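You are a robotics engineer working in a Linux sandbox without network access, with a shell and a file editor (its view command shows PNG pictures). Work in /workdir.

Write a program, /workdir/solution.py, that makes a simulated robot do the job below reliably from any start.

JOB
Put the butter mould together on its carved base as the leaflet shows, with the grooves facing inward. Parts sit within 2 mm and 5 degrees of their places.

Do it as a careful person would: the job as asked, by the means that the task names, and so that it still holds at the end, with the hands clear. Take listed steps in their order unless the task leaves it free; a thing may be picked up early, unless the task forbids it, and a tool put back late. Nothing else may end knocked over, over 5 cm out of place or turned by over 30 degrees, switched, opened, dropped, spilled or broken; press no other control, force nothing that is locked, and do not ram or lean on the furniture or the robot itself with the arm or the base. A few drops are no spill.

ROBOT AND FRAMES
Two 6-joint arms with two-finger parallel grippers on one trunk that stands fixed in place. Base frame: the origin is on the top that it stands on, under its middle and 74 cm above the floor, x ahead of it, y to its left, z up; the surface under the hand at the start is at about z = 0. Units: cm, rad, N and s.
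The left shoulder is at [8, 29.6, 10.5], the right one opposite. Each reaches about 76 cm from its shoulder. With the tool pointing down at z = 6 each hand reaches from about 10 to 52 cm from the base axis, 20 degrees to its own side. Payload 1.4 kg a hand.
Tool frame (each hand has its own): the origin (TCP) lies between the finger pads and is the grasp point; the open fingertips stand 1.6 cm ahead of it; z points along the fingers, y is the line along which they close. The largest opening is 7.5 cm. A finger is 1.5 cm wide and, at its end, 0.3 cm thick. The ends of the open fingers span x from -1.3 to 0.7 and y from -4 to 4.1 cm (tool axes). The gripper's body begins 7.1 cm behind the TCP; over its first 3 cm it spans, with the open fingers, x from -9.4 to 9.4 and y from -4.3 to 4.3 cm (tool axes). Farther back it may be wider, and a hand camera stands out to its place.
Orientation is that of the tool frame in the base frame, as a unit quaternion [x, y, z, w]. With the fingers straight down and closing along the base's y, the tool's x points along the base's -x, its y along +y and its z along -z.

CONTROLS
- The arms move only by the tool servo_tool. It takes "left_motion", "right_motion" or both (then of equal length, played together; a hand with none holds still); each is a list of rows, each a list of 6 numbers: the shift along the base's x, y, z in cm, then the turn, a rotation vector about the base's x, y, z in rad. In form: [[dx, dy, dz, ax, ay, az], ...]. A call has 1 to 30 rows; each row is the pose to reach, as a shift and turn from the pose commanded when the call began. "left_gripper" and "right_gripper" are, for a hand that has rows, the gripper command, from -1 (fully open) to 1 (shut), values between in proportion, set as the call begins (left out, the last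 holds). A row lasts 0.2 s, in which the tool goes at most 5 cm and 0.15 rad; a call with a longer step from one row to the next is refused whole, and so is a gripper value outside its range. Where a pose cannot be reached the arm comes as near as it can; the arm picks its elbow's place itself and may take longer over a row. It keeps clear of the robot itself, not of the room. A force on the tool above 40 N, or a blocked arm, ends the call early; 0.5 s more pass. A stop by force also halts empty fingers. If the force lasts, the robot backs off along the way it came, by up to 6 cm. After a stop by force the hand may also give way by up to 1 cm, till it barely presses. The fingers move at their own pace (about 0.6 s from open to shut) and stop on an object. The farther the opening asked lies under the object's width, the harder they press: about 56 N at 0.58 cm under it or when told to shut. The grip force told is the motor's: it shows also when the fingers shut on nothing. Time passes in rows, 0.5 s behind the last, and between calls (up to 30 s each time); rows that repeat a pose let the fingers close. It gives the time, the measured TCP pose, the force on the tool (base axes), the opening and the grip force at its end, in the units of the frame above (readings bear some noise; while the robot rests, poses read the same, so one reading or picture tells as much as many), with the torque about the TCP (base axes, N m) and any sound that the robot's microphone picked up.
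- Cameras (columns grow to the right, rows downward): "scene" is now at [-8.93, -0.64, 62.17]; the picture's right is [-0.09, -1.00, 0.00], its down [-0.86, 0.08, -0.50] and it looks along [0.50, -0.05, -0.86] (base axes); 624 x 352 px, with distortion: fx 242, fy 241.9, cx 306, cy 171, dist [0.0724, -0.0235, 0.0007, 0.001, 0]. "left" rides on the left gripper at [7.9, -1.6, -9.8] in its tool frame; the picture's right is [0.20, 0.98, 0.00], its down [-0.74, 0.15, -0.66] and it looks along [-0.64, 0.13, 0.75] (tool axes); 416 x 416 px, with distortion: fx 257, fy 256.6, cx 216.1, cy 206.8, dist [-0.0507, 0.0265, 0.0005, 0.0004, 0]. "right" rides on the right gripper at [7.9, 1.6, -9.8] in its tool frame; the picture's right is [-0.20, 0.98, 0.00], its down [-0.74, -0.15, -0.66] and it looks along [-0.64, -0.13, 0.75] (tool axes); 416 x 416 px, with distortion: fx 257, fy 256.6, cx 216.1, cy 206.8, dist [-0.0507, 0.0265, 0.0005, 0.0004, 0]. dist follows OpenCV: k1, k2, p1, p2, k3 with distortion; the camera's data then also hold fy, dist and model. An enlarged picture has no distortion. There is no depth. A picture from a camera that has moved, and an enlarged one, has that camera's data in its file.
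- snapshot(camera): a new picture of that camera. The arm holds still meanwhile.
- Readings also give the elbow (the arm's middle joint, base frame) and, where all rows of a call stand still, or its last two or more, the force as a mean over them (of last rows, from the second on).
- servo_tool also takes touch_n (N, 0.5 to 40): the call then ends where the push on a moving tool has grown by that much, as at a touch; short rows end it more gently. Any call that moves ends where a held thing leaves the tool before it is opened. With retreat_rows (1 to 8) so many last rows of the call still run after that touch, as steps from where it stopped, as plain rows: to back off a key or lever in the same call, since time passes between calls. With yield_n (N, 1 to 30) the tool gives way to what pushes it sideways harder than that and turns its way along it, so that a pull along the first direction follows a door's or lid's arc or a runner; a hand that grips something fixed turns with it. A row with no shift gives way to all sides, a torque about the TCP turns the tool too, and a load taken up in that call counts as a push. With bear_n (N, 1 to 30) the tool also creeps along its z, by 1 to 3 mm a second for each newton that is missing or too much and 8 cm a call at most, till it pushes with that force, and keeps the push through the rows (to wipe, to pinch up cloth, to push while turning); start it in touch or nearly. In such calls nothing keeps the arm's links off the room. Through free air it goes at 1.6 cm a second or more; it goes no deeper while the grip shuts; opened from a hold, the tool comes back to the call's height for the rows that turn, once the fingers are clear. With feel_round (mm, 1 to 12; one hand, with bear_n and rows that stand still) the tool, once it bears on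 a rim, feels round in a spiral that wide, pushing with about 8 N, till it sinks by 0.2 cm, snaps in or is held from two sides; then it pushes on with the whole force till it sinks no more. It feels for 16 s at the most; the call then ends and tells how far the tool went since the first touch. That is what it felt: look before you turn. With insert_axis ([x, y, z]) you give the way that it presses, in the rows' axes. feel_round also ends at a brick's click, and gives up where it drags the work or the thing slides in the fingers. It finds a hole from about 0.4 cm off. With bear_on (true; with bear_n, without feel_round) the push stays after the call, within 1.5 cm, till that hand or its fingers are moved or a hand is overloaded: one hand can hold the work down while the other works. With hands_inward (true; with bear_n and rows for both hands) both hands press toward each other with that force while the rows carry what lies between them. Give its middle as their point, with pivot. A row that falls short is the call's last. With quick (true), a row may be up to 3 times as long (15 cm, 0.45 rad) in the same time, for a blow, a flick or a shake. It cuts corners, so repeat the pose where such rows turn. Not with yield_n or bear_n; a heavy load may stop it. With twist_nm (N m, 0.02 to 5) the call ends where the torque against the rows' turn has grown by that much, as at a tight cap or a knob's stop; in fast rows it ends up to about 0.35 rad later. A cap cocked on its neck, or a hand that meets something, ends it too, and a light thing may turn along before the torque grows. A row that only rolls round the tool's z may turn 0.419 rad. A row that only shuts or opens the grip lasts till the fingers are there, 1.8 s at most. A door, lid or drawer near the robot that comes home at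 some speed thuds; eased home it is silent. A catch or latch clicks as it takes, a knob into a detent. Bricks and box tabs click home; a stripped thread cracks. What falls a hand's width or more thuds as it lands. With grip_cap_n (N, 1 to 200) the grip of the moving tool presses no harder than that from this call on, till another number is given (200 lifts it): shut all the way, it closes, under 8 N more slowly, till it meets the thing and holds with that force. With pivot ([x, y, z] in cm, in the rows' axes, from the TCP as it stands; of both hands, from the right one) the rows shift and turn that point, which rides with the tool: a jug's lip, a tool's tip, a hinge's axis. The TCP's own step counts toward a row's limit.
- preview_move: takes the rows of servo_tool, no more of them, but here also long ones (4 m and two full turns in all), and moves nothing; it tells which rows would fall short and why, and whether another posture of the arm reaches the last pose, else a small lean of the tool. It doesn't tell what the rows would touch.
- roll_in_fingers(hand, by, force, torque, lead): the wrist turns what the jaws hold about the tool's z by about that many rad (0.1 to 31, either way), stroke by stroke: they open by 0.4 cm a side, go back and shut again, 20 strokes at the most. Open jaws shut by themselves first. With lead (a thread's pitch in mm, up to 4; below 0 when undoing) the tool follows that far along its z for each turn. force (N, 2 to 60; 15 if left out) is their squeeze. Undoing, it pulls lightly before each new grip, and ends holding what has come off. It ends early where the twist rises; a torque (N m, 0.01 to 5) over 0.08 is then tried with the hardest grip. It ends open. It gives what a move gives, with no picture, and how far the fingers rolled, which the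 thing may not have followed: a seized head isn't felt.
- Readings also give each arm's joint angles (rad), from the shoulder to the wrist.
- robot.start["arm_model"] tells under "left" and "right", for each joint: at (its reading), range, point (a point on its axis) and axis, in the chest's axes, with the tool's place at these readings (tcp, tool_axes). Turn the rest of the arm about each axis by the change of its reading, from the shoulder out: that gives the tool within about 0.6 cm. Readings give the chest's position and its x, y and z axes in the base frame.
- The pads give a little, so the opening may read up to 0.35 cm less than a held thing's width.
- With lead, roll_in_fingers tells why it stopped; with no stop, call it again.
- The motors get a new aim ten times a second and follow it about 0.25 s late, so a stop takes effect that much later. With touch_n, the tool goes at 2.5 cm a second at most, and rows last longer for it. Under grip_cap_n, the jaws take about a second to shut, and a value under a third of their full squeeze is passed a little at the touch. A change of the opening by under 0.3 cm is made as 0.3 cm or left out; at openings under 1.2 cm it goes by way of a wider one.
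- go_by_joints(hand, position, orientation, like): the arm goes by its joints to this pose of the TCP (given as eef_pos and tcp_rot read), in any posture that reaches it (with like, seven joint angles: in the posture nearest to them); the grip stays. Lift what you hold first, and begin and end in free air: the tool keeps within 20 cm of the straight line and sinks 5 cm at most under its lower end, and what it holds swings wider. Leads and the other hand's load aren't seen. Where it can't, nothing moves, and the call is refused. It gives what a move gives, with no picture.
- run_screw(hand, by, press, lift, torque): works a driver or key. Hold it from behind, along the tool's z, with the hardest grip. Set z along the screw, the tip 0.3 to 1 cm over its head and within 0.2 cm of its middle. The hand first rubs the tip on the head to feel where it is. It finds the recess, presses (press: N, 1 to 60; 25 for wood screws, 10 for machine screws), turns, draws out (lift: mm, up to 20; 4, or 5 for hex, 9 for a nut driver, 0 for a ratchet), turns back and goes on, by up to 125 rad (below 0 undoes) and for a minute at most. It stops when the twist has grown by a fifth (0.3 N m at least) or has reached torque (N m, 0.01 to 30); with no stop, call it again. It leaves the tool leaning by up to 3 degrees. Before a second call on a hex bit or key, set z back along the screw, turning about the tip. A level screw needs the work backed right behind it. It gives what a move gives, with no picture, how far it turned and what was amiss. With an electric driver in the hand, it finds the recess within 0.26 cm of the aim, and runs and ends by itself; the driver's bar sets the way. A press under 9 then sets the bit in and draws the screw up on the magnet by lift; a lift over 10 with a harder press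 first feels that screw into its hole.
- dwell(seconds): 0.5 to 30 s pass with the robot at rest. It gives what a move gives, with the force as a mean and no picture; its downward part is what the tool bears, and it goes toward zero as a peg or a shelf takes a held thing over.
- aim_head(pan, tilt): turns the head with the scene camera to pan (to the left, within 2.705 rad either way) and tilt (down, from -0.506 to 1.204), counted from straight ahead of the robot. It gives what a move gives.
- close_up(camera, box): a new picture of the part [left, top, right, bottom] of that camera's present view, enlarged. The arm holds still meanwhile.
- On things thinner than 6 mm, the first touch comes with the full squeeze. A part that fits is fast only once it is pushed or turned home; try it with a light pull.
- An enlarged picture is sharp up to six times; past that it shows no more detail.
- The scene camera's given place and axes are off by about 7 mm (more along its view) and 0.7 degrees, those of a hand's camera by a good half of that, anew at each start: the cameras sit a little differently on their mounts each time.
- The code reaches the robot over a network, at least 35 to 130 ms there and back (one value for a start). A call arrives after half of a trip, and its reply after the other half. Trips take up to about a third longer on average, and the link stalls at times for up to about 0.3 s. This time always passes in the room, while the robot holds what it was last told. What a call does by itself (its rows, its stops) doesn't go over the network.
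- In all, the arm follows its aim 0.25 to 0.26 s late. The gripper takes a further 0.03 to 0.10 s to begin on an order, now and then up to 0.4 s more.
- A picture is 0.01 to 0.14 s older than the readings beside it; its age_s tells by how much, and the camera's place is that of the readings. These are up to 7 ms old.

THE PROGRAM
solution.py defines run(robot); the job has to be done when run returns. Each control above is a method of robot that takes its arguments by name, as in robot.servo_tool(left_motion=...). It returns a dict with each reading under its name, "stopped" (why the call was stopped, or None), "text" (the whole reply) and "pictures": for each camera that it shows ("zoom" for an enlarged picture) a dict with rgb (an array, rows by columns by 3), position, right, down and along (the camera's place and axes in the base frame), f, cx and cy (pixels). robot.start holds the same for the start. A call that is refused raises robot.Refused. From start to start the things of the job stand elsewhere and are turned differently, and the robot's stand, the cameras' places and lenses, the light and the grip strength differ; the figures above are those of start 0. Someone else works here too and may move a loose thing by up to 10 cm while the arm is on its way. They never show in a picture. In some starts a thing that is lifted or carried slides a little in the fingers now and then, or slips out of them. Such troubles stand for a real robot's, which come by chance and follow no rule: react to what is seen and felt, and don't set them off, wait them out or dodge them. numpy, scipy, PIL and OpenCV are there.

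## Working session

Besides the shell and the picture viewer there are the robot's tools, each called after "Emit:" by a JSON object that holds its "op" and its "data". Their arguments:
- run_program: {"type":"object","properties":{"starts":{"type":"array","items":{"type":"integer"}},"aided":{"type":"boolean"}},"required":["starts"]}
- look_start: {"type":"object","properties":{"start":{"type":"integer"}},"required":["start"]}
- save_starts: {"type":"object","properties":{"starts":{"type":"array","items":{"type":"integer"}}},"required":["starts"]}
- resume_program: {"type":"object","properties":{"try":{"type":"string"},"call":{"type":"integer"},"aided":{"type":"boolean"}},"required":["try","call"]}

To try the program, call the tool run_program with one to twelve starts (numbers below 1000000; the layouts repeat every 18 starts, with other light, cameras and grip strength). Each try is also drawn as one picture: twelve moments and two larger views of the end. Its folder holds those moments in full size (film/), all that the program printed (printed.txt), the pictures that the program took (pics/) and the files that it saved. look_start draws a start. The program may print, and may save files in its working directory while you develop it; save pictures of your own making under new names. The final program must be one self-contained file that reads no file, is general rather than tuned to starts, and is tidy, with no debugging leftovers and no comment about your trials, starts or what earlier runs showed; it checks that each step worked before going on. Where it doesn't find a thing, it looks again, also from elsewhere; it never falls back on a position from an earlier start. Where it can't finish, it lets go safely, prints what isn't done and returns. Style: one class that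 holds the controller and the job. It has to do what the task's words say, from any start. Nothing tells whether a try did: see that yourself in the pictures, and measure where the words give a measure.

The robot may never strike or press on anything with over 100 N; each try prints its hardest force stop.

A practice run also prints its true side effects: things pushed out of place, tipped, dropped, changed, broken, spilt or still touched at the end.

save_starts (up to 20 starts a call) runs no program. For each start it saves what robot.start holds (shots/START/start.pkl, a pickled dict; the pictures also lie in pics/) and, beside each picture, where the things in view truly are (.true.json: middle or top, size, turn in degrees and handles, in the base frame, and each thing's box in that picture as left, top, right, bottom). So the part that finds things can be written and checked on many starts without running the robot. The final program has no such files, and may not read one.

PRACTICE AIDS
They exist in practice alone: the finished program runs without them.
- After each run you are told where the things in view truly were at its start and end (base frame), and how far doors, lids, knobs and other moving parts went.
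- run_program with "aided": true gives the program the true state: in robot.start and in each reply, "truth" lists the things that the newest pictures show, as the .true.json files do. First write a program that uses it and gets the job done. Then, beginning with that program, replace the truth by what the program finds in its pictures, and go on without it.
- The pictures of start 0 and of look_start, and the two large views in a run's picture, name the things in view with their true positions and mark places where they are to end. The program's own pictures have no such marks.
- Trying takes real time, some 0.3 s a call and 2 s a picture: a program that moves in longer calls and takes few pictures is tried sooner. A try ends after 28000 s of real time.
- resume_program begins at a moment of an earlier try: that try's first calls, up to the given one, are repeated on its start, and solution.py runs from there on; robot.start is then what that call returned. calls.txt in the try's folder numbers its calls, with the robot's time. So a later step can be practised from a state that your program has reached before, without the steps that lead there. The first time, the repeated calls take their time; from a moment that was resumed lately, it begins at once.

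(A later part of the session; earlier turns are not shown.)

```bash
cd /workdir && cat -n solution.py | sed -n 620,1010p
```

```text
   620	    table = np.hypot(view.red, view.yellow) < 0.11
   621	    pale = ~table & (view.red < 0.25) & (view.yellow < 0)
   622	    floor = view.red - view.yellow > 0.36
   623	    classes = np.dstack([table, pale, floor, ~table]) & shown[..., None]
   624	    pixels = pixels.astype(np.float32)
   625	    layers = cv2.remap(classes.astype(np.float32), pixels[..., 0], pixels[..., 1], cv2.INTER_LINEAR)
   626	    return (layers > 0.5) & (depth > 20)[..., None]
   627	
   628	
   629	def cell_place(cells):
   630	    return np.asarray(cells, float) * CELL + MAP_CORNER
   631	
   632	
   633	def disc(radius):
   634	    size = 2 * round(radius / CELL) + 1
   635	    return cv2.getStructuringElement(cv2.MORPH_ELLIPSE, (size, size))
   636	
   637	
   638	def table_outline(layers):
   639	    """The table's corners, in map cells."""
   640	    table = cv2.morphologyEx(layers[..., 0].astype(np.uint8), cv2.MORPH_OPEN, disc(1))
   641	    _, labels, stats, _ = cv2.connectedComponentsWithStats(table)
   642	    large = 1 + np.flatnonzero(stats[1:, cv2.CC_STAT_AREA] * CELL ** 2 > 40)
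   643	    if not len(large):
   644	        raise RuntimeError("the table is not in view")
   645	    return cv2.approxPolyDP(cv2.convexHull(cv2.findNonZero(np.isin(labels, large).astype(np.uint8))), 4, True)[:, 0]
   646	
   647	
   648	def find_walls(layers, rim):
   649	    """A wall stands on each edge of the table behind which there is something pale and no floor."""
   650	    walls = []
   651	    for start, end in zip(rim, np.roll(rim, -1, 0)):
   652	        along = unit(end - start)
   653	        outward = np.array([along[1], -along[0]])
   654	        probes = (np.linspace(start, end, 60) + outward * 3 / CELL).astype(int)
   655	        probes = probes[((probes >= 0) & (probes < MAP_SIZE)).all(1)]
   656	        _, pale, floor, _ = layers[probes[:, 1], probes[:, 0]].sum(0) * norm(end - start) * CELL / 60
   657	        if pale > 10 and floor < 0.1 * pale:
   658	            frame = flat_pose(*cell_place((start + end) / 2), 0, np.arctan2(outward[1], outward[0]))
   659	            walls.append(block(frame, (-1.5, 50, -100, 100, -50, 150)))
   660	    return walls
   661	
   662	
   663	def find_leaflet(layers, inside):
   664	    """The leaflet, from its foot: a straight pale edge of 42 cm with table before and beside it."""
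   665	    pale = layers[..., 1] & (cv2.erode(inside, disc(4)) > 0)
   666	    evidence = pale.astype(np.float32) - layers[..., 0]
   667	    x, y = np.meshgrid(*[np.arange(-48, 49) * CELL] * 2)
   668	    best = (0, None)
   669	    for yaw in np.arange(-180, 180, 2) * DEG:
   670	        along, behind = x * np.cos(yaw) + y * np.sin(yaw), y * np.cos(yaw) - x * np.sin(yaw)
   671	        face = (np.abs(along) < 21) & (behind > 0) & (behind < 1.5)
   672	        around = (np.abs(along) < 23) & (behind > -1.5) & (behind < np.where(np.abs(along) < 21, 0, 1))
   673	        pattern = np.where(face, 1 / face.sum(), -0.3 * around / around.sum()).astype(np.float32)
   674	        _, score, _, cell = cv2.minMaxLoc(cv2.matchTemplate(evidence, pattern, cv2.TM_CCORR))
   675	        if score > best[0]:
   676	            best = (score, flat_pose(*cell_place(np.add(cell, 48)), 0, yaw))
   677	    if best[0] < 0.7:
   678	        return []
   679	    return [block(best[1] @ pose(rotation=turn(X * -27 * DEG)), (-22, 22, -1, 25, -12, 31))]
   680	
   681	
   682	# ---------------------------------------------------------------- finding parts
   683	
   684	RESTS = {"base": [(0, 0, 0)],
   685	         "side": [(0, 0, 0), (90, 0, 0), (-90, 0, 0)],
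   686	         "board": [(0, 0, 0), (0, 90, 0), (90, 0, 0)],
   687	         "tie": [(0, 0, 0), (0, 90, 0), (0, 180, 0), (90, 0, 0)],
   688	         "plunger": [(0, 0, 0), (101, 0, 0), (0, 118, 0)]}
   689	HALF_TURN = flat_pose(0, 0, 0, np.pi)
   690	TIE_BAR = Z * 2.075
   691	GROOVE = np.array([[(5.8, y, 6.2), (4.9, y, 6.2), (5.8, -0.3, 6.2)] for y in (0.36, 0.52)]
   692	                  + [[(x, 0.7, z) for x in (5.8, 4.9, 6.6)] for z in np.arange(1.5, 6)])
   693	
   694	
   695	def vertices(kind):
   696	    return np.concatenate(SHAPES[kind].hulls)
   697	
   698	
   699	def middle_of(part):
   700	    return carry(part.pose, part.shape.bounds.mean(0))
   701	
   702	
   703	def on_table(kind, rotation, place):
   704	    """The pose in which the part stands on the table, so turned, with its middle over the place."""
   705	    middle = rotation @ SHAPES[kind].bounds.mean(0)
   706	    return pose((place[0] - middle[0], place[1] - middle[1], -(vertices(kind) @ rotation[2]).min()), rotation)
   707	
   708	
   709	def new_part(kind, frame):
   710	    """rest is the pose expected on the table, or on the base if the part stands there; in_hand is that in the tool."""
   711	    return Record(kind=kind, shape=SHAPES[kind], pose=frame, rest=frame, on_base=False, seat=None, in_hand=None,
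   712	                  tries=0, proofs=0)
   713	
   714	
   715	def loaded_base(riders):
   716	    """The shape of the base with these parts in their seats."""
   717	    boxes = [np.sort(carry(part.seat, box), 0) for part in riders for box in part.shape.boxes[:part.shape.sharp]]
   718	    return shape(np.array(list(SHAPES["base"].boxes) + boxes).transpose(0, 2, 1)) if riders else SHAPES["base"]
   719	
   720	
   721	def levelled(frame, rest):
   722	    """The rotation of the rest pose, turned about the vertical to match the frame."""
   723	    return turn(Z * gap(frame, rest)[5]) @ rest[:3, :3]
   724	
   725	
   726	def table_link(part, shift, angle, rise=0.02):
   727	    return link(part, None, part.rest, (shift, shift, rise, 0.004, 0.004, angle), part.shape.bounds.mean(0))
   728	
   729	
   730	def wood_left(view, known):
   731	    """Where the picture shows wood or brass that the known things don't account for."""
   732	    covered = cv2.dilate(silhouette(view, known), np.ones((5, 5))) > 0
   733	    return cv2.morphologyEx(((view.wood > 0.5) & ~covered).astype(np.uint8), cv2.MORPH_OPEN, np.ones((2, 2)))
   734	
   735	
   736	def mismatch(view, part, known):
   737	    """The area round the part, in square cm, over which its silhouette and the picture's wood or brass differ."""
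   738	    own, scale = silhouette(view, [part]), view.focal[0] / project(view, middle_of(part))[1]
   739	    others = cv2.dilate(silhouette(view, [other for other in known if other is not part]), np.ones((7, 7)))
   740	    near = (cv2.dilate(own, np.ones((int(4 * scale) | 1,) * 2)) > 0) & (others == 0) & ~view.grey
   741	    extra = view.wood * (cv2.dilate(own, np.ones((3, 3))) == 0)
   742	    lacking = (1 - view.wood) * cv2.erode(own, np.ones((3, 3)))
   743	    return (extra + lacking)[near].sum() / scale ** 2
   744	
   745	
   746	def groove_shades(view, side, known):
   747	    """How much darker than the wood beside them a side's grooves are seen: as it is posed, and if turned round."""
   748	    shades, origin, others = [], eye(view)[:3, 3], [other for other in known if other is not side]
   749	    for frame in (side.pose, side.pose @ HALF_TURN):
   750	        probes = carry(frame, np.r_[GROOVE, GROOVE * (-1, 1, 1)])
   751	        lines, (pixels, depth) = probes - origin, project(view, probes)
   752	        free = cast(origin, lines.reshape(-1, 3), others + [Record(pose=frame, shape=side.shape)], 0.01)[0] > 0.995
   753	        light, _, wood, grey = cv2.split(cv2.remap(view.layers, pixels.astype(np.float32), None, cv2.INTER_LINEAR))
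   754	        shown = (free.reshape(-1, 3) & in_frame(view, pixels, 2) & (depth > 2)).all(1)
   755	        shown &= ((wood > 0.5) & (grey < 0.1))[:, 1:].all(1)
   756	        contrast = np.log((light[:, 1:].min(1) + 0.002) / (light[:, 0] + 0.002))
   757	        shades.append((np.clip(contrast[shown], 0, 0.8) - 0.2).sum())
   758	    return np.array(shades)
   759	
   760	
   761	def patches(view, mask, least_area):
   762	    """The patches of the mask that cover at least that many square cm; scale is in pixels per cm."""
   763	    joined = cv2.morphologyEx(mask.astype(np.uint8), cv2.MORPH_CLOSE, np.ones((5, 5)))
   764	    count, labels, stats, middles = cv2.connectedComponentsWithStats(joined)
   765	    out = []
   766	    for label in range(1, count):
   767	        left, top, width, height, area = stats[label]
   768	        place = ground_point(view, middles[label], 2)
   769	        scale = view.focal[0] / max(project(view, place)[1], 1)
   770	        if area > least_area * scale ** 2:
   771	            out.append(Record(place=place, box=np.array([left, top, left + width, top + height]), scale=scale,
   772	                              mask=labels == label))
   773	    return out
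   774	
   775	
   776	def guesses(view, patch, kind, solid, rest, known):
   777	    """The two poses in which a part of this kind, resting that way, covers the patch best."""
   778	    scale = min(1.0, 5 / patch.scale)
   779	    size = tuple(np.round(view.size * scale).astype(int))
   780	    bare = np.where((silhouette(view, known) > 0) | view.grey, 0, 1 - view.wood)
   781	    layers = cv2.resize(np.dstack([patch.mask, bare]).astype(np.float32), size, interpolation=cv2.INTER_AREA)
   782	    left, top, right, bottom = (patch.box * scale).astype(int) + (0, 0, 80, 80)
   783	    layers = np.pad(layers, ((40, 40), (40, 40), (0, 0)))[top:bottom, left:right]
   784	    found = []
   785	    for yaw in np.arange(0, 180 if solid is SHAPES[kind] and rest == (0, 0, 0) else 360, 7.5):
   786	        part = Record(shape=solid, pose=on_table(kind, turn(Z * yaw * DEG) @ turn(np.array(rest) * DEG), patch.place))
   787	        mask = silhouette(view, [part], scale)
   788	        x, y, width, height = cv2.boundingRect(mask)
   789	        if not width or width + 4 > layers.shape[1] or height + 4 > layers.shape[0]:
   790	            continue
   791	        mask = np.pad(mask[y:y + height, x:x + width], 2)
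   792	        ring = cv2.dilate(mask, np.ones((5, 5))) - mask
   793	        pattern = np.dstack([mask / mask.sum(), 0.5 * ring / ring.sum() - mask / mask.sum()]).astype(np.float32)
   794	        _, score, _, corner = cv2.minMaxLoc(cv2.matchTemplate(layers, pattern, cv2.TM_CCORR))
   795	        shift = (np.add(corner, (left - 38, top - 38)) - (x, y)) / scale
   796	        middle = middle_of(part)
   797	        place = ground_point(view, project(view, middle)[0] + shift, middle[2])
   798	        found.append((score, yaw, on_table(kind, part.pose[:3, :3], place)))
   799	    found = sorted((entry for entry in found if entry[0] > 0.5), key=lambda entry: -entry[0])
   800	    others = [entry for entry in found if 20 < (entry[1] - found[0][1]) % 180 < 160 and entry[0] > 0.85 * found[0][0]]
   801	    return [entry[2] for entry in found[:1] + others[:1]]
   802	
   803	
   804	def spot(view, patch, sought, known):
   805	    """The part whose edges and outline match the patch best, or None. sought gives the shape of each kind."""
   806	    best, most = None, 3.0
   807	    unexplained = ~view.grey & (silhouette(view, known) == 0)
   808	    for kind, rest in [(kind, rest) for kind in sought for rest in RESTS[kind]]:
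   809	        flips = (0, np.pi) if kind == "side" or sought[kind] is not SHAPES[kind] else (0,)
   810	        for frame, angle in itertools.product(guesses(view, patch, kind, sought[kind], rest, known), flips):
   811	            middle = carry(frame, sought[kind].bounds.mean(0))
   812	            part = new_part(kind, swing(middle, Z * angle) @ frame)
   813	            part.shape = sought[kind]
   814	            result = fit([view], known + [part], [table_link(part, 1, 0.2, 0.6)], (8, 5, 3, 2), 4)
   815	            seen, part.share = support(result, [part])
   816	            inside = (cv2.erode(silhouette(view, [part]), np.ones((3, 3))) > 0) & unexplained
   817	            if not inside.any() or part.share < 0.5:
   818	                continue
   819	            brass = np.median((view.yellow - view.red)[inside]) > 0
   820	            covered = (5 * view.wood[inside] - 4).sum() / patch.scale ** 2
   821	            merit = seen * (part.share - 0.5) * 4 / patch.scale + covered / 2
   822	            merit *= (1.0 if rest == (0, 0, 0) else 0.85) * (1.0 if brass == (kind == "tie") else 0.5)
   823	            if merit > most:
   824	                place = ground_point(view, project(view, middle_of(part))[0], middle[2])
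   825	                part.pose = part.rest = on_table(kind, levelled(part.pose, part.rest), place)
   826	                best, most = part, merit
   827	    return best
   828	
   829	
   830	# ---------------------------------------------------------------- hand cameras
   831	
   832	def finger_outline(opening):
   833	    """Points on the rims of both fingers, and the way along the rim that has the finger on its right."""
   834	    shares = (np.linspace(0.08, 0.8, 14), np.linspace(0.3, 0.7, 3), [0.5], np.linspace(0.1, 0.85, 8),
   835	              np.linspace(0.2, 0.8, 8))
   836	    spans = np.diff(FINGER, axis=0)
   837	    points = np.array([start + span * s for start, span, own in zip(FINGER, spans, shares) for s in own])
   838	    ways = np.repeat(spans, [len(own) for own in shares], 0)
   839	    points = points + Y * opening / 2
   840	    return np.r_[points, points * (1, -1, 1)], np.r_[ways, ways * (-1, 1, -1)]
   841	
   842	
   843	def hand_shape(opening):
   844	    finger = np.r_[FINGER, corners(np.array([(-9.3, 0, -7), (0.8, 2.3, -5.6)]))] + Y * opening / 2
   845	    return Record(hulls=[finger, finger * (1, -1, 1), corners(np.array([(-9.4, -5, -9), (1, 5, -6)]))])
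   846	
   847	
   848	def true_mount(picture, mount, opening):
   849	    """Where a hand's camera truly sits, from the dark fingers in its picture; and the share of rim that fits."""
   850	    view = make_view(picture, Record(pose=np.eye(4)), mount, TABLE_TINT)
   851	    light = cv2.GaussianBlur(view.layers[..., 0], (0, 0), 0.5)
   852	    points, ways = finger_outline(opening)
   853	    spread, step = np.repeat([0.4, 0.005], 3), np.zeros(6)
   854	    taps = np.arange(-3, 3.01, 0.5)
   855	    slope = (taps * np.exp(-taps ** 2 / 1.6) / 1.55)[None]
   856	    rows = np.arange(len(points))
   857	    for reach in (18, 12, 7, 4, 2.5, 2):
   858	        pixels = project(view, points, nudge(mount, step * spread))[0]
   859	        across = unit(project(view, points + 0.01 * ways, nudge(mount, step * spread))[0] - pixels)[:, ::-1] * (1, -1)
   860	        offsets = np.arange(-reach - 3, reach + 3.01, 0.5)
   861	        grid = (pixels[:, None] + across[:, None] * offsets[:, None]).astype(np.float32)
   862	        profile = cv2.remap(light, grid[..., 0], grid[..., 1], cv2.INTER_LINEAR, borderMode=cv2.BORDER_REPLICATE)
   863	        rise = cv2.filter2D(profile, -1, slope)
   864	        contrast = (rise / (cv2.blur(profile, (13, 1)) + 0.004))[:, 6:-6]
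   865	        near = contrast.argmax(1)[:, None] + np.arange(3, 10)
   866	        weights = np.maximum(rise[rows[:, None], near], 1e-6) ** 4
   867	        edges = pixels + across * ((weights * offsets[near]).sum(1) / weights.sum(1))[:, None]
   868	        clear = ramp(contrast.max(1), 0.1, 0.4)
   869	
   870	        def misses(guess):
   871	            return ((project(view, points, nudge(mount, guess * spread))[0] - edges) * across).sum(1)
   872	
   873	        step = least_squares(lambda guess: np.r_[np.arctan(misses(guess) / (0.3 * reach)) * clear * 1.5, guess], step).x
   874	    return nudge(mount, step * spread), float(np.mean((np.abs(misses(step)) < 0.8) & (clear > 0.5)))
   875	
   876	
   877	# ---------------------------------------------------------------- grips and seats
   878	
   879	PAD = TIP - Z * 0.5
   880	SPARE = 2.0
   881	HOVER = 3.5
   882	RIM = 7.6
   883	HOLDS = {"base": [(Y, 5.84, (0, 0, z), 0) for z in (2.1, 2.3)],
   884	         "side": [(Y, 1.4, (x, 0, 5), abs(x) / 3.5) for x in (-3.5, 0, 3.5)]
   885	         + [(Z, 6.2, (x, 0, 3.1), 2) for x in (-4, 4)],
   886	         "board": [(X, 0.8, (0, y, 4.4), abs(y) / 1.5) for y in (-1.5, 0, 1.5)]
   887	         + [(Z, 5.4, (0, y, 2.7), 2) for y in (-2.3, 2.3)] + [(Y, 6.9, (0, 0, 4.2), 4)],
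   888	         "tie": [(X, 1.1, (0, 0, z), 0) for z in (2.2, 2.4, 2.6)] + [(X, 1.1, (0, y, 1.9), 1) for y in (-3.8, 0, 3.8)]
   889	         + [(Z, 1.2, (0, y, 2), 2) for y in (-3, 0, 3)],
   890	         "plunger": [(turn(Z * a * DEG) @ X, 3.0, (0, 0, 7.1), 0) for a in range(0, 180, 20)]
   891	         + [(Z, 1.25, (x, y, 0.62), 3) for x in (-4.4, 4.4) for y in (-2, 2)]}
   892	SEATS = {"side": [flat_pose(0, -3.7, 1.4, 0), flat_pose(0, 3.7, 1.4, np.pi)],
   893	         "board": [pose((5.8, 0, 2.2)), pose((-5.8, 0, 2.2))],
   894	         "tie": [pose((7.4, 0, 5.8)), pose((-7.4, 0, 5.8))],
   895	         "plunger": [pose((0, 0, 2.2))]}
   896	DEPTHS = {"base": 1.5, "side": 0.8, "board": 5.4, "tie": 1.4, "plunger": 5.4}
   897	CLEAN_FIT = {"side": 0.72, "board": 0.72, "tie": 0.88, "plunger": 0.62}
   898	TIPPED = {"side": Y * 90 * DEG, "board": X * 90 * DEG, "tie": X * 90 * DEG, "plunger": X * 101 * DEG}
   899	TWISTS = (0, 20, -20, 40, -40, 55, -55)
   900	
   901	
   902	def opening_for(width):
   903	    return np.minimum(width + np.where(width < 5, SPARE, 1.15), FULL_OPENING)
   904	
   905	
   906	def sunk(frames, thin, half):
   907	    """The tool poses, shifted across a flat part till the fingertips are all but level with its far face."""
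   908	    tips = finger_balls(0)
   909	    tips = tips[tips[:, 2] > 0]
   910	    down = np.sign(frames[:, :3, 2] @ thin + 1e-6)[:, None] * thin
   911	    return np.array([pose(way * (half - 0.05 - (carry(frame, tips[:, :3]) @ way + tips[:, 3]).max())) @ frame
   912	                     for frame, way in zip(frames, down)])
   913	
   914	
   915	def grips_of(kind):
   916	    """Tool poses in the part's frame, from all round each hold (closing axis, width, pads' place, cost)."""
   917	    tools, widths, costs = [], [], []
   918	    part = Record(pose=np.eye(4), shape=SHAPES[kind])
   919	    pad = np.array([(x, 0, z, 1) for x in np.linspace(-0.55, 0.7, 6) for z in TIP[2] - np.arange(0.05, 1.2, 0.1)])
   920	    size = part.shape.bounds[1] - part.shape.bounds[0]
   921	    for closing, width, place, cost in HOLDS[kind]:
   922	        ways = [turn(closing * a * DEG) @ (Y if closing[2] else Z) for a in np.arange(0, 360, 7.5)]
   923	        frames = np.array([pose(place, np.c_[np.cross(y, z), y, z]) @ pose(-PAD)
   924	                           for z in ways for y in (closing, -closing)])
   925	        if size.min() < 2 and not closing[size.argmin()]:
   926	            frames = sunk(frames, np.eye(3)[size.argmin()], size.min() / 2)
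   927	        spheres = np.r_[LIMB_BALLS[6], finger_balls(opening_for(width))]
   928	        touching = (box_distance((pad @ frames.transpose(0, 2, 1))[..., None, :3], part.shape.boxes).min(2) < 0).mean(1)
   929	        usable = (clearance(frames, spheres, [part]) > 0) & (touching > (0.27 if cost < 2 else 0.15))
   930	        tools += list(frames[usable])
   931	        widths += [width] * usable.sum()
   932	        costs += list(cost + 0.5 * (1 - touching[usable]))
   933	    tools = np.array(tools)
   934	    return Record(tools=tools, pads=(tools @ pose(PAD))[:, :3, 3], widths=np.array(widths), costs=np.array(costs))
   935	
   936	
   937	GRIPS = {kind: grips_of(kind) for kind in HOLDS}
   938	
   939	
   940	def present_grip(part):
   941	    return Record(tools=inverse(part.in_hand)[None], widths=np.array([part.width]), costs=np.zeros(1))
   942	
   943	
   944	def backed_off(tools, distance):
   945	    """The tool poses, drawn back and up in the plane of the fingers."""
   946	    closing = tools[..., :3, 1]
   947	    out = tools.copy()
   948	    out[..., :3, 3] += distance * unit(Z - tools[..., :3, 2] - closing[..., 2:] * closing)
   949	    return out
   950	
   951	
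   952	def alike(kind, frame):
   953	    """The poses in which a part looks the same."""
   954	    return [frame] if kind in ("base", "side") else [frame, frame @ HALF_TURN]
   955	
   956	
   957	def nearest(kind, seat, frame):
   958	    return min(alike(kind, seat), key=lambda same: norm(gap(frame, same)[3:]))
   959	
   960	
   961	def misfit(kind, frame, seat):
   962	    """How far a part is seen from the seat, where 1 is the limit. Heights are seen less exactly than places."""
   963	    middle = pose(SHAPES[kind].bounds.mean(0))
   964	    error = gap(frame @ middle, nearest(kind, seat, frame) @ middle)
   965	    return max(abs(error[0]) / 0.2, abs(error[1]) / 0.3, abs(error[2]) / 0.5, norm(error[3:]) / (5 * DEG))
   966	
   967	
   968	# ---------------------------------------------------------------- the controller and the job
   969	
   970	COUNTS = {"base": 1, "plunger": 1, "side": 2, "board": 2, "tie": 2}
   971	FOLDED = np.array([0, -0.5, 0, 1.45, 0, 0])
   972	HEADROOM = 8.5
   973	REGRIP = 7.0
   974	ROUNDS = 30
   975	FIRST_DOUBT = np.diag(np.repeat([1.2, 0.02, 0.03], [3, 3, 6]) ** 2)
   976	SHAKE = np.array([0.012, 0.012, -0.012, 0.02, -0.02, 0.02])
   977	
   978	
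   979	class MouldBuilder:
   980	    """Drives both arms and the cameras, and does the job. A step that fails raises RuntimeError."""
   981	
   982	    def __init__(self, robot):
   983	        self.robot, self.readings = robot, robot.start
   984	        self.troubles = (RuntimeError, ValueError, IndexError, robot.Refused)
   985	        self.chance = np.random.default_rng(1)
   986	        self.arms = [self.new_arm(name) for name in SHOULDERS]
   987	        self.head = Record(pose=np.eye(4), tint=TABLE_TINT, aim=robot.start["head pan, tilt"], wide=None)
   988	        self.parts, self.riders, self.room, self.failed_grips = [], [], [], []
   989	        self.table = self.bare = self.inland = self.first_place = self.last_grip = None
   990	
   991	    # ------------------------------------------------------------ arms
   992	
   993	    def new_arm(self, name):
   994	        """root and bias correct the readings to where the arm truly is; doubt is their covariance."""
   995	        home, aim, picture = pose(SHOULDERS[name]), self.read_pose(name), self.readings["pictures"][name]
   996	        arm = Record(name=name, home=home, aim=aim, root=home, bias=np.zeros(6), load=None, opening=FULL_OPENING,
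   997	                     doubt=FIRST_DOUBT, sag=np.zeros(6), lost=False, tint=TABLE_TINT,
   998	                     looked_from=posture(home, aim), mount=inverse(aim) @ camera_pose(picture), mount_fit=0)
   999	        self.calibrate(arm, picture)
  1000	        return arm
  1001	
  1002	    def calibrate(self, arm, picture):
  1003	        mount, share = true_mount(picture, arm.mount, self.width(arm))
  1004	        if share > max(arm.mount_fit, 0.4):
  1005	            arm.mount, arm.mount_fit = mount, share
  1006	
  1007	    def read_pose(self, name):
  1008	        return pose(self.readings[f"{name}_eef_pos"], Rotation.from_quat(self.readings[f"{name}_tcp_rot"]).as_matrix())
  1009	
  1010	    def width(self, arm):
```

View /workdir/tmp/a.png

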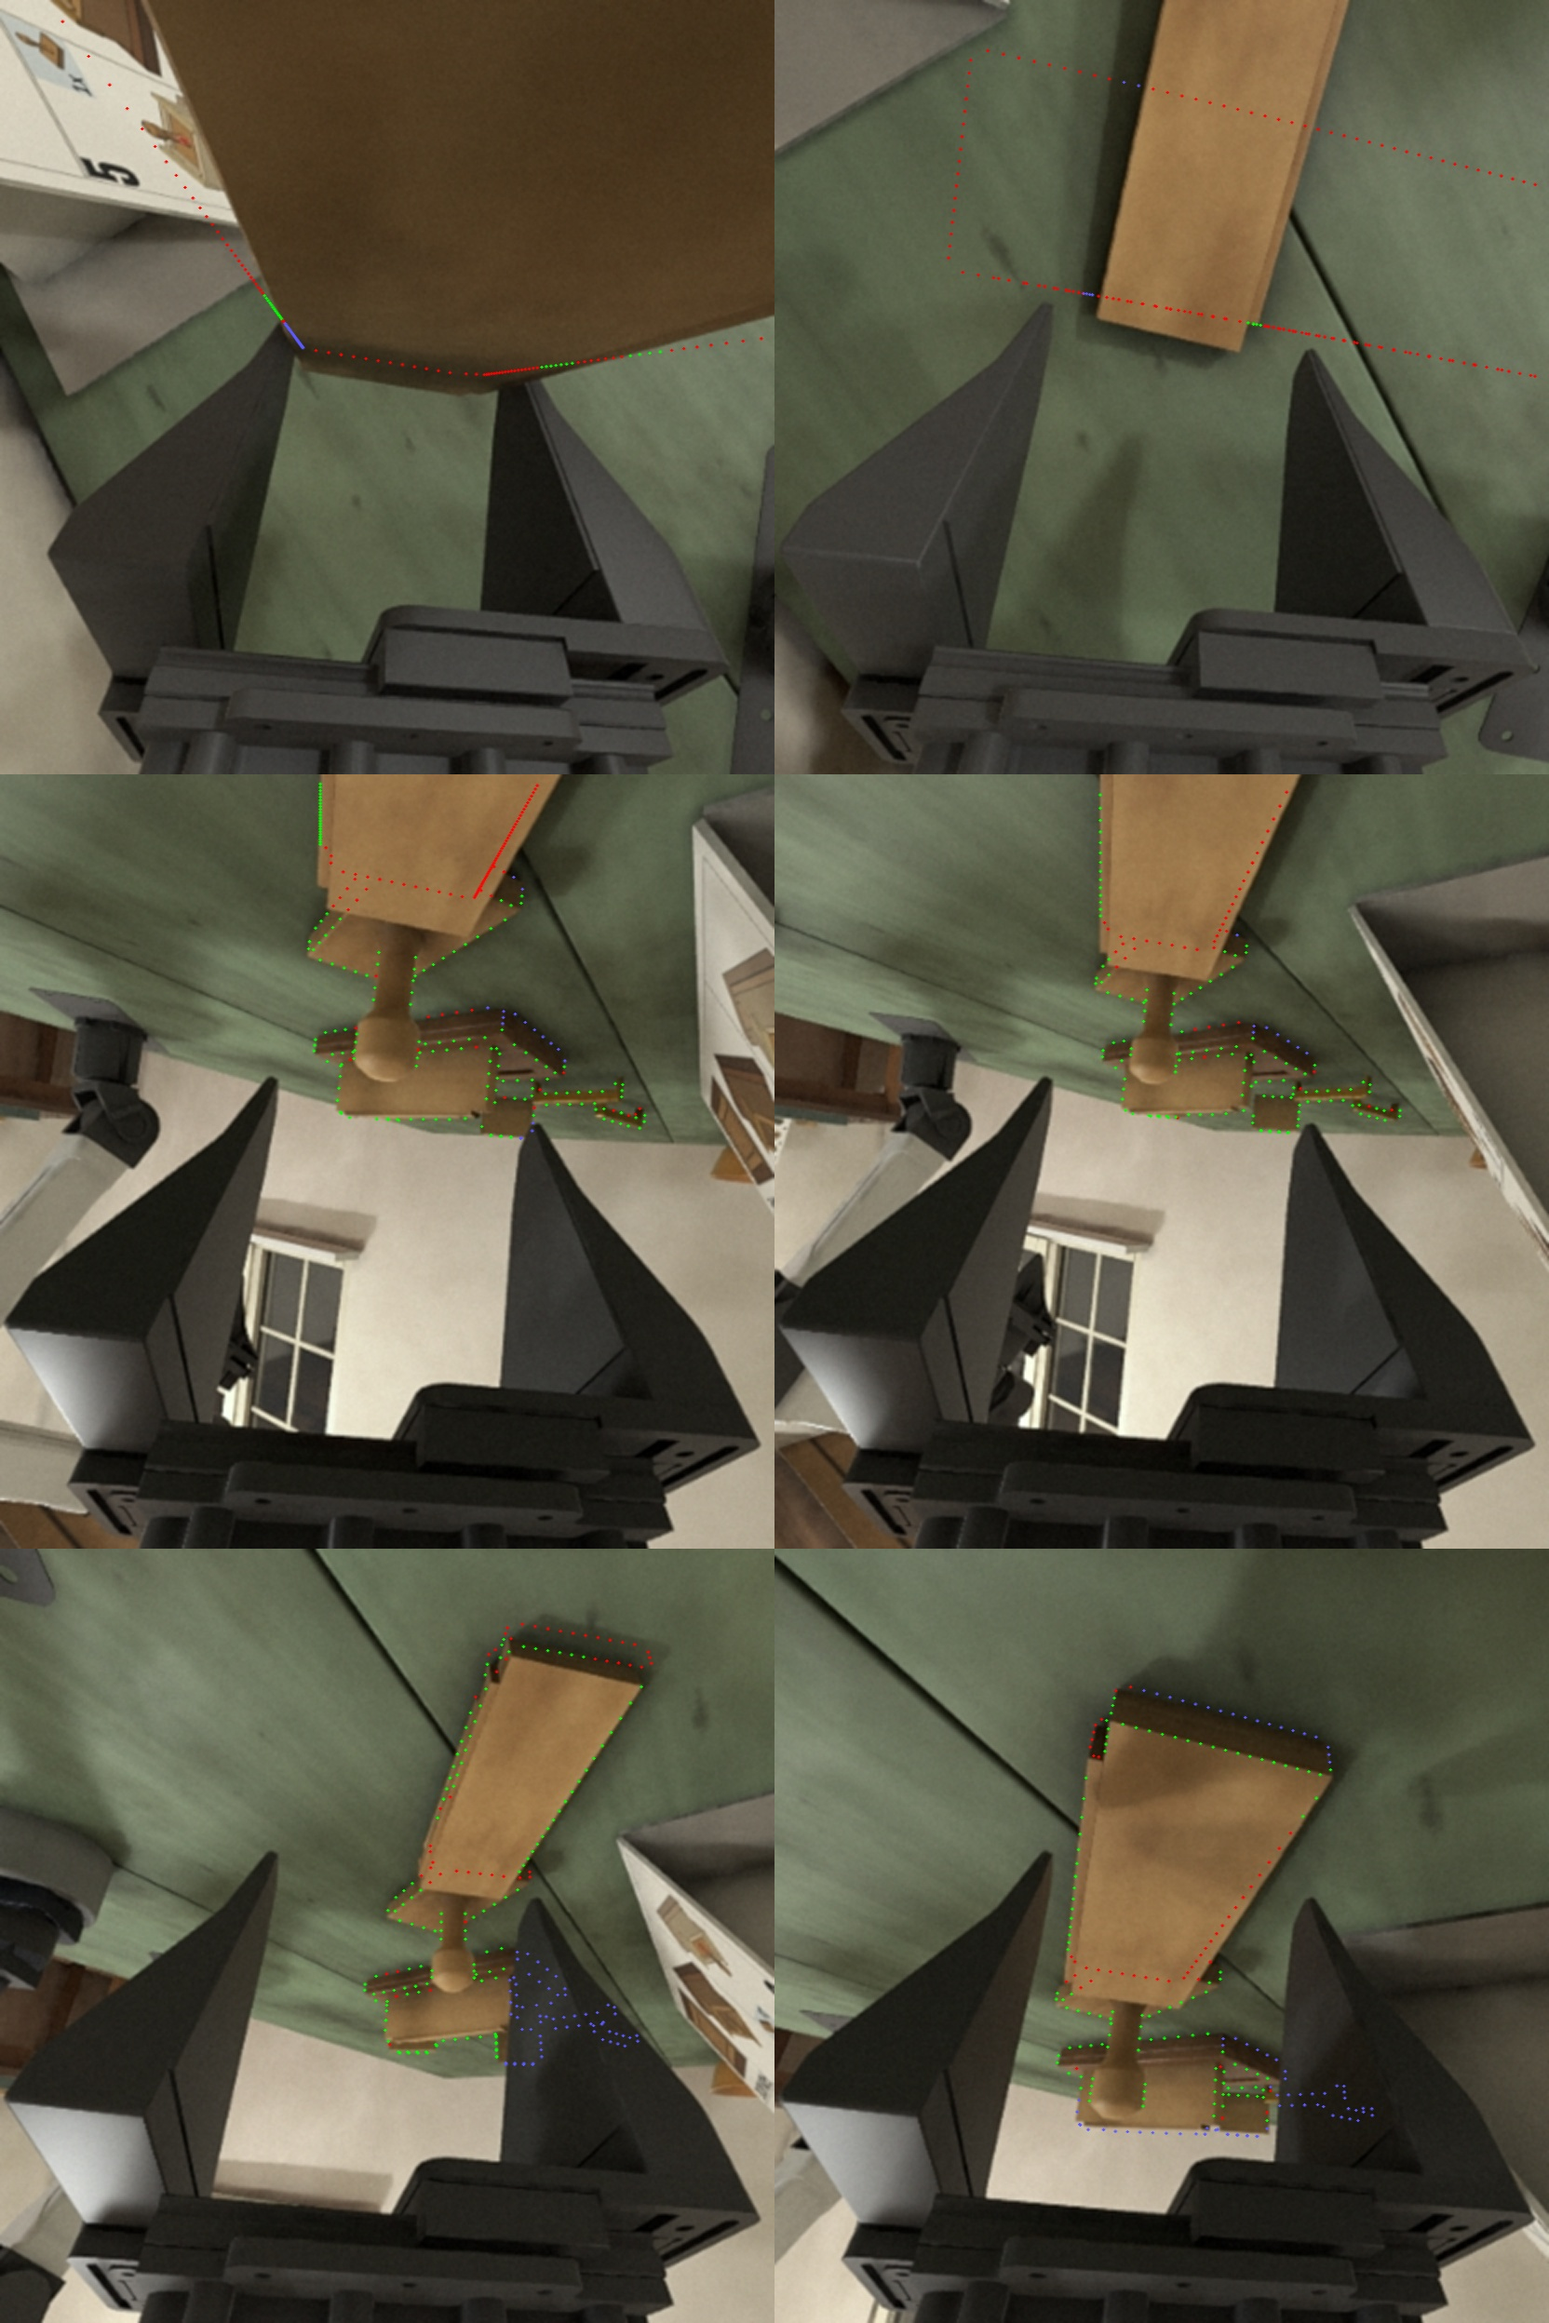

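```bash
cd /workdir && cat -n solution.py | sed -n 1010,1360p
```

```text
  1010	    def width(self, arm):
  1011	        return self.readings[f"{arm.name}_gripper_width"]
  1012	
  1013	    def angles(self, arm):
  1014	        return posture(arm.home, self.read_pose(arm.name))
  1015	
  1016	    def frames(self, arm, angles=None):
  1017	        return chain(arm.root, (self.angles(arm) if angles is None else angles) + arm.bias)
  1018	
  1019	    def tool(self, arm):
  1020	        return self.frames(arm)[6]
  1021	
  1022	    def angles_for(self, arm, tools):
  1023	        return posture(arm.root, tools) - arm.bias
  1024	
  1025	    def body(self, arm):
  1026	        frames = self.frames(arm)
  1027	        return [Record(pose=frames[6], shape=PAWS)] + [Record(pose=frames[k], shape=s) for k, s in LIMBS.items()]
  1028	
  1029	    def fixtures(self):
  1030	        return POLE + [Record(pose=arm.home, shape=FOOT) for arm in self.arms]
  1031	
  1032	    def room_for(self, arm, angles, opening, grip=None, without=None, floor=0.0, others=True):
  1033	        """The free distance round the arm in each posture. grip is a load's shape and pose in the hand."""
  1034	        frames = self.frames(arm, angles)
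  1035	        other = next(other for other in self.arms if other is not arm)
  1036	        parts = [part for part in self.parts if part is not without and part is not arm.load]
  1037	        things = self.room + POLE + parts + (self.body(other) if others else [])
  1038	        spheres = np.r_[LIMB_BALLS[6], finger_balls(opening)]
  1039	        if grip is not None:
  1040	            load = balls(grip.shape, 0.1)
  1041	            spheres = np.r_[spheres, np.c_[carry(grip.pose, load[:, :3]), load[:, 3]]]
  1042	        free = [clearance(frames[:, 6], spheres, things + self.fixtures()[len(POLE):], floor),
  1043	                clearance(inverse(frames[:, 1]) @ frames[:, 6], spheres, [Record(pose=np.eye(4), shape=LIMBS[1])]) + 1]
  1044	        free += [clearance(frames[:, k], LIMB_BALLS[k], things) for k in (1, 2, 3)]
  1045	        return np.min(free, 0)
  1046	
  1047	    def room_now(self, arm, angles, floor=0.0):
  1048	        if arm.load is None:
  1049	            return self.room_for(arm, angles, arm.opening, floor=floor)
  1050	        grip = Record(shape=arm.load.shape, pose=arm.load.in_hand)
  1051	        return self.room_for(arm, angles, self.width(arm), grip, floor=floor)
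  1052	
  1053	    # ------------------------------------------------------------ moving
  1054	
  1055	    def command(self, arm, tools, **options):
  1056	        """Plays the read-frame poses as rows. Tells whether they all ran."""
  1057	        rows = [gap(tool, arm.aim).round(5).tolist() for tool in tools]
  1058	        reply = self.readings = self.robot.servo_tool(**{f"{arm.name}_motion": rows}, **options)
  1059	        complete = not reply["stopped"] and not any("out of reach" in key for key in reply)
  1060	        arm.aim = tools[-1] if complete else self.read_pose(arm.name)
  1061	        if arm.load is not None:
  1062	            arm.load.pose = self.tool(arm) @ arm.load.in_hand
  1063	            if self.width(arm) < arm.load.width - 0.55:
  1064	                self.forget(arm.load)
  1065	                kind, arm.load = arm.load.kind, None
  1066	                raise RuntimeError(f"the {kind} slipped out of the fingers")
  1067	        return complete
  1068	
  1069	    def drive(self, arm, goal, pace=3.5):
  1070	        """Moves the joints straight to the posture, by at most pace cm a row, easing in and out."""
  1071	        arm.sag = np.zeros(6)
  1072	        path = np.linspace(posture(arm.home, arm.aim), goal, 30)
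  1073	        tools = chain(arm.home, path)[:, 6]
  1074	        steps = np.array([gap(b, a) for a, b in zip(tools, tools[1:])])
  1075	        effort = np.maximum(np.linalg.norm(steps[:, :3], axis=1), np.linalg.norm(steps[:, 3:], axis=1) * 26)
  1076	        done = np.r_[0, np.cumsum(effort + 1e-9)] / pace
  1077	        count = int(done[-1]) + 1
  1078	        marks = np.r_[0.4, np.arange(count) + 1.2, count + 0.6] / (count + 0.6) * done[-1]
  1079	        rows = np.stack([np.interp(marks, done, column) for column in path.T], -1)
  1080	        for part in np.array_split(chain(arm.home, rows)[:, 6], -(-len(rows) // 20)):
  1081	            if not self.command(arm, part):
  1082	                raise RuntimeError(f"the {arm.name} arm was stopped: {self.readings['stopped'] or 'out of reach'}")
  1083	
  1084	    def route(self, arm, goal, margin, floor):
  1085	        """Postures that lead to the goal in straight joint moves that keep the margin, where the ends allow it."""
  1086	        ends = np.array([self.angles(arm), goal])
  1087	        allowed = self.room_now(arm, ends, floor) - 0.15
  1088	
  1089	        def passable(first, second):
  1090	            line = np.linspace(first, second, int(norm((second - first) * SWEEP) / 1.5) + 2)
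  1091	            away = np.linalg.norm((line[:, None] - ends) * SWEEP, axis=2)
  1092	            needed = np.minimum((allowed + 0.15 * np.maximum(away - 12, 0)).min(1), margin)
  1093	            return (self.room_now(arm, line, floor) >= needed).all()
  1094	
  1095	        if passable(*ends):
  1096	            return [goal]
  1097	        shares = self.chance.uniform(-0.3, 1.3, (400, 1)).clip(0, 1)
  1098	        scatter = self.chance.normal((0, -0.5, 0.1, 0, 0, 0), (0.4, 0.6, 0.6, 0.4, 0.3, 0.4), (400, 6))
  1099	        nodes = ends[0] + (ends[1] - ends[0]) * shares + scatter * self.chance.uniform(0.05, 1, (400, 1))
  1100	        nodes = nodes[leeway(nodes) > 0.04]
  1101	        nodes = np.r_[ends, nodes[self.room_now(arm, nodes, floor) > min(allowed.min() + 1, margin)][:150]]
  1102	        lengths = np.linalg.norm((nodes[:, None] - nodes) * SWEEP, axis=2) + 3
  1103	        lengths[0, 1] = lengths[1, 0] = 0
  1104	        checked = set()
  1105	        for _ in range(600):
  1106	            onward = dijkstra(lengths, indices=1, return_predecessors=True)[1]
  1107	            if onward[0] < 0:
  1108	                break
  1109	            path = [0]
  1110	            while path[-1] != 1:
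  1111	                path.append(onward[path[-1]])
  1112	            for a, b in zip(path, path[1:]):
  1113	                if (a, b) not in checked and not passable(nodes[a], nodes[b]):
  1114	                    lengths[a, b] = lengths[b, a] = 0
  1115	                    break
  1116	                checked.add((a, b))
  1117	            else:
  1118	                return nodes[path[1:]]
  1119	        raise RuntimeError(f"no free way for the {arm.name} arm")
  1120	
  1121	    def travel(self, arm, goal, margin=2.0, floor=HEADROOM, pace=3.5):
  1122	        if not leeway(goal) >= 0:
  1123	            raise RuntimeError(f"out of the {arm.name} arm's reach")
  1124	        for stop in self.route(arm, goal, margin, floor):
  1125	            self.drive(arm, stop, pace)
  1126	
  1127	    def raised(self, arm, tool, subject=None):
  1128	        """A posture close above the tool pose, over everything on the table and with the subject in view."""
  1129	        outward = unit((tool[:3, 3] - arm.root[:3, 3]) * (1, 1, 0))
  1130	        moves = np.array(list(itertools.product(np.arange(0, 19, 1.5), (0, 3, 7, 12), np.arange(-0.27, 0.9, 0.09))))
  1131	        tools = np.array([nudge(tool, np.r_[Z * up - outward * back, np.cross(outward, Z) * tilt])
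  1132	                          for up, back, tilt in moves])
  1133	        angles = self.angles_for(arm, tools)
  1134	        usable = leeway(angles) > 0.005
  1135	        if not usable.any():
  1136	            raise RuntimeError(f"the {arm.name} arm cannot rise")
  1137	        angles = angles[usable]
  1138	        costs = np.abs(moves[usable]) @ (0.3, 0.7, 10) + 100 * np.maximum(0.05 - leeway(angles), 0)
  1139	        if subject is not None:
  1140	            box = np.c_[corners(subject.shape.bounds), np.ones(8)].T
  1141	            points = (inverse(tools[usable] @ arm.mount) @ subject.pose)[:, :3] @ box
  1142	            costs += 30 * ramp(np.abs(points[:, :2]).max(1) / np.maximum(points[:, 2], 1), 0.6, 0.9).mean(1)
  1143	        return angles[np.argmin(costs - 10 * np.minimum(self.room_now(arm, angles, HEADROOM), 2.2))]
  1144	
  1145	    def rise(self, arm):
  1146	        if self.room_now(arm, self.angles(arm)[None], HEADROOM)[0] < 1.5:
  1147	            self.travel(arm, self.raised(arm, self.tool(arm)), 1.0, 0.0, 2.0)
  1148	
  1149	    def park(self, arm, azimuth=0.6):
  1150	        goal = FOLDED + np.eye(6)[0] * azimuth * np.sign(arm.home[1, 3])
  1151	        if norm(self.angles(arm) - goal) > 0.1:
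  1152	            self.rise(arm)
  1153	            self.travel(arm, goal)
  1154	
  1155	    def set_opening(self, arm, opening):
  1156	        self.command(arm, [arm.aim], **{f"{arm.name}_gripper": float(np.clip(1 - 2 * opening / FULL_OPENING, -1, 1))})
  1157	        arm.opening = opening
  1158	
  1159	    # ------------------------------------------------------------ the scene camera
  1160	
  1161	    def scene_view(self, picture):
  1162	        self.head.tint = table_tint(picture["rgb"], self.head.tint)
  1163	        return veil(make_view(picture, self.head, camera_pose(picture), self.head.tint), self.robot_blocks())
  1164	
  1165	    def turn_head(self, pan):
  1166	        """A wide view, with the head turned by pan from where it looks at the work."""
  1167	        aim = np.add(self.head.aim, (pan, 0))
  1168	        if norm(aim - self.readings["head pan, tilt"]) > 0.02:
  1169	            self.readings = self.robot.aim_head(pan=float(aim[0]), tilt=float(aim[1]))
  1170	        picture = self.robot.snapshot(camera="scene")["pictures"]["scene"]
  1171	        if self.head.wide is not None:
  1172	            motion = camera_pose(picture) @ inverse(self.head.wide.mount)
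  1173	            self.head.pose = motion @ self.head.pose @ inverse(motion)
  1174	        self.head.wide = self.scene_view(picture)
  1175	        return self.head.wide
  1176	
  1177	    def head_link(self):
  1178	        return link(self.head, None, self.head.pose, (0.5, 0.5, 0.5, 0.01, 0.01, 0.01), self.head.wide.mount[:3, 3])
  1179	
  1180	    def zoom_box(self, box, power):
  1181	        """The box of the wide view, widened to the picture's proportions and enlarged by power at most."""
  1182	        size = self.head.wide.size
  1183	        span = size * np.clip(((box[2:] - box[:2] + 10) / size).max(), 1 / power, 1)
  1184	        corner = np.clip((box[:2] + box[2:] - span) / 2, 0, size - span)
  1185	        return np.r_[corner, corner + span].astype(int)
  1186	
  1187	    def zoom(self, box):
  1188	        return self.scene_view(self.robot.close_up(camera="scene", box=box.tolist())["pictures"]["zoom"])
  1189	
  1190	    def robot_blocks(self):
  1191	        return self.fixtures() + [piece for arm in self.arms for piece in self.body(arm)]
  1192	
  1193	    def standing(self):
  1194	        return [part for part in self.parts if part.in_hand is None]
  1195	
  1196	    def map_room(self):
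  1197	        """Finds the table, the walls and the leaflet."""
  1198	        views = [self.turn_head(pan) for pan in (0.6, -0.6, 0)]
  1199	        layers = np.any([map_layers(view, self.robot_blocks()) for view in views], 0)
  1200	        layers[..., 1:] &= ~layers[..., :1]
  1201	        rim = table_outline(layers)
  1202	        self.table = cv2.fillConvexPoly(np.zeros(layers.shape[:2], np.uint8), rim, 1)
  1203	        self.room = find_walls(layers, rim) + find_leaflet(layers, self.table)
  1204	        self.bare = cv2.morphologyEx(layers[..., 0].astype(np.uint8), cv2.MORPH_CLOSE, disc(2))
  1205	        self.inland = cv2.distanceTransform(self.table, cv2.DIST_L2, 3) * CELL
  1206	        self.bare &= self.inland > 6
  1207	
  1208	    def on_the_table(self, view):
  1209	        """Where the view looks at the table within the arms' reach, and not at the leaflet."""
  1210	        places = ground_point(view, np.dstack(np.meshgrid(*map(np.arange, view.size))), 2)
  1211	        cells = ((places[..., :2] - MAP_CORNER) / CELL).astype(np.float32)
  1212	        inside = cv2.remap(self.table, cells[..., 0], cells[..., 1], cv2.INTER_NEAREST) > 0
  1213	        near = np.min([np.linalg.norm(places - arm.home[:3, 3], axis=-1) for arm in self.arms], 0) < 82
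  1214	        faces = [block(thing.pose, (-21, 21, 0, 1, 0.5, 30)) for thing in self.room if thing.pose[2, 2] < 0.99]
  1215	        loads = [block(arm.load.pose, (arm.load.shape.bounds.T + (-2, 2)).ravel()) for arm in self.arms if arm.load]
  1216	        return inside & near & (silhouette(view, faces + loads) == 0)
  1217	
  1218	    def missing(self):
  1219	        return [kind for kind, count in COUNTS.items() if sum(part.kind == kind for part in self.parts) < count]
  1220	
  1221	    def close_views(self, wide):
  1222	        """Enlarged views of all the wood and brass that the wide view shows on the table."""
  1223	        tinted = (wide.red + 0.25 * wide.yellow > 0.17) & (wide.yellow > 0) & self.on_the_table(wide)
  1224	        boxes = []
  1225	        for patch in sorted(patches(wide, tinted, 4), key=lambda patch: -norm(patch.box[2:] - patch.box[:2])):
  1226	            if not any((box[:2] < patch.box[:2] - 4).all() and (box[2:] > patch.box[2:] + 4).all() for box in boxes):
  1227	                boxes.append(self.zoom_box(patch.box, 3.5))
  1228	        return [self.zoom(box) for box in boxes]
  1229	
  1230	    def identify(self, views):
  1231	        """Adds the parts that the views show and that aren't known yet."""
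  1232	        found, sought = [], {kind: SHAPES[kind] for kind in self.missing()}
  1233	        if self.riders:
  1234	            sought["base"] = loaded_base(self.riders)
  1235	        for view in views:
  1236	            region, tried = self.on_the_table(view), []
  1237	            for _ in range(8):
  1238	                fresh = [patch for patch in patches(view, wood_left(view, self.parts + found) & region, 5)
  1239	                         if in_frame(view, patch.box.reshape(2, 2), 1).all()
  1240	                         and not any(norm(patch.box - box) < 8 for box in tried)]
  1241	                if not fresh:
  1242	                    break
  1243	                tried.append(fresh[0].box)
  1244	                part = spot(view, fresh[0], sought, self.parts + found)
  1245	                found += [part] if part else []
  1246	        for part in sorted(found, key=lambda part: (part.kind != "base", -part.share)):
  1247	            if part.kind in self.missing():
  1248	                part.shape = SHAPES[part.kind]
  1249	                self.parts.append(part)
  1250	            while part.kind == "base" and self.riders:
  1251	                self.parts.append(self.riders.pop())
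  1252	                self.parts[-1].pose = part.pose @ self.parts[-1].rest
  1253	
  1254	    def search_seats(self, views):
  1255	        """Adds a missing part that has fallen into its seat."""
  1256	        kind = self.next_kind()
  1257	        for seat in self.free_seats(kind) if kind in self.missing() and self.named("base") else ():
  1258	            part = new_part(kind, seat)
  1259	            part.on_base, part.seat = True, seat
  1260	            self.parts.append(part)
  1261	            seen, share = self.measure_seat(part, views)
  1262	            if seen > 25 and share > 0.8:
  1263	                return self.check_seat(part, views)
  1264	            self.forget(part)
  1265	
  1266	    def refit(self, views, reaches):
  1267	        parts = self.standing()
  1268	        result = fit(views, parts, [self.head_link()] + [self.part_link(part) for part in parts], reaches, 4)
  1269	        self.accept()
  1270	        return result
  1271	
  1272	    def gone(self, wide):
  1273	        """The parts in whose places the wide view shows the table."""
  1274	        table = np.hypot(wide.red, wide.yellow) < 0.11
  1275	        masks = [(part, silhouette(wide, [part]) > 0) for part in self.standing()]
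  1276	        return [part for part, mask in masks
  1277	                if (table & mask).sum() > (0.25 if part.kind == "base" else 0.55) * mask.sum()]
  1278	
  1279	    def watch(self):
  1280	        for part in self.gone(self.turn_head(0)):
  1281	            raise RuntimeError(f"a {part.kind} has been moved")
  1282	
  1283	    def forget_moved(self, wide, views):
  1284	        """Forgets the parts that the pictures don't show in their places.
  1285	
  1286	        It takes more to doubt a part that a hand's camera has clearly shown in its seat.
  1287	        """
  1288	        for part in sorted(self.gone(wide), key=lambda part: part.kind != "base"):
  1289	            self.forget(part)
  1290	        result = self.refit(views, (6, 4, 3, 2))
  1291	        for part in self.standing():
  1292	            if part.seat is None and doubted(result, part, 0.55):
  1293	                self.forget(part)
  1294	        for part in [part for part in self.parts if part.seat is not None]:
  1295	            unclear = doubted(result, part, CLEAN_FIT[part.kind] - 0.2 * part.proofs)
  1296	            if unclear or misfit(part.kind, part.rest, part.seat) > 1 + 0.2 * part.proofs:
  1297	                self.check_seat(part, views)
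  1298	
  1299	    def forget(self, part):
  1300	        """Drops what is known of a part's place. Parts that are seated on a forgotten base are kept as its riders."""
  1301	        if part.kind == "base":
  1302	            self.riders += [other for other in self.parts if other.seat is not None]
  1303	            self.parts = [other for other in self.parts if not other.on_base]
  1304	        self.parts = [other for other in self.parts if other is not part]
  1305	
  1306	    def survey(self):
  1307	        """Clears the view and finds all the parts."""
  1308	        for arm in self.arms:
  1309	            if self.table is None:
  1310	                self.drive(arm, FOLDED + np.eye(6)[0] * self.angles(arm)[0])
  1311	        for arm in self.arms:
  1312	            self.park(arm)
  1313	            if arm.lost:
  1314	                arm.root, arm.bias, arm.doubt, arm.lost = arm.home, np.zeros(6), FIRST_DOUBT, False
  1315	        if self.table is None:
  1316	            self.map_room()
  1317	        for pan in (0, 0.5, -0.5):
  1318	            wide = self.turn_head(pan)
  1319	            views = self.close_views(wide)
  1320	            self.forget_moved(wide, views)
  1321	            self.identify(views)
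  1322	            self.refit(views, (3, 2, 2))
  1323	            self.check_grooves(views)
  1324	            self.search_seats(views)
  1325	            if not self.missing():
  1326	                break
  1327	        else:
  1328	            self.riders = self.riders[:-1]
  1329	            raise RuntimeError("cannot find: " + ", ".join(self.missing()))
  1330	        if pan:
  1331	            self.turn_head(0)
  1332	        if self.first_place is None:
  1333	            self.first_place = self.base().pose
  1334	
  1335	    # ------------------------------------------------------------ planning
  1336	
  1337	    def named(self, kind):
  1338	        return [part for part in self.parts if part.kind == kind]
  1339	
  1340	    def base(self):
  1341	        return self.named("base")[0]
  1342	
  1343	    def effort(self, arm, stations, margin):
  1344	        """What it costs to pass through these sets of tool poses.
  1345	
  1346	        It is more near the joints' limits, when slanted, and where the hand's camera looks past the table.
  1347	        """
  1348	        free = leeway(self.angles_for(arm, np.array(stations))).min(0)
  1349	        height, camera_height = stations[0][..., 2, 3], (stations[0] @ arm.mount)[..., 2, 3]
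  1350	        costs = 60 * np.maximum(0.25 - free, 0) ** 2 + 200 * np.maximum(margin - free, 0)
  1351	        costs += 2 * (1 + stations[0][..., 2, 2])
  1352	        return np.where(free > 0.005, costs + np.maximum(1.5 * height - camera_height - 1.5, 0), np.inf)
  1353	
  1354	    def access(self, arm, tools, openings, lift, without, margin):
  1355	        """What it costs to stand in each tool pose, to back off from it and to rise from it by lift."""
  1356	        stations = [tools, backed_off(tools, HOVER), lifted(tools, lift)]
  1357	        costs = self.effort(arm, stations, margin)
  1358	        for opening, station in itertools.product(np.unique(openings), stations):
  1359	            chosen = np.flatnonzero(np.isfinite(costs) & (openings == opening))
  1360	            if len(chosen):
```

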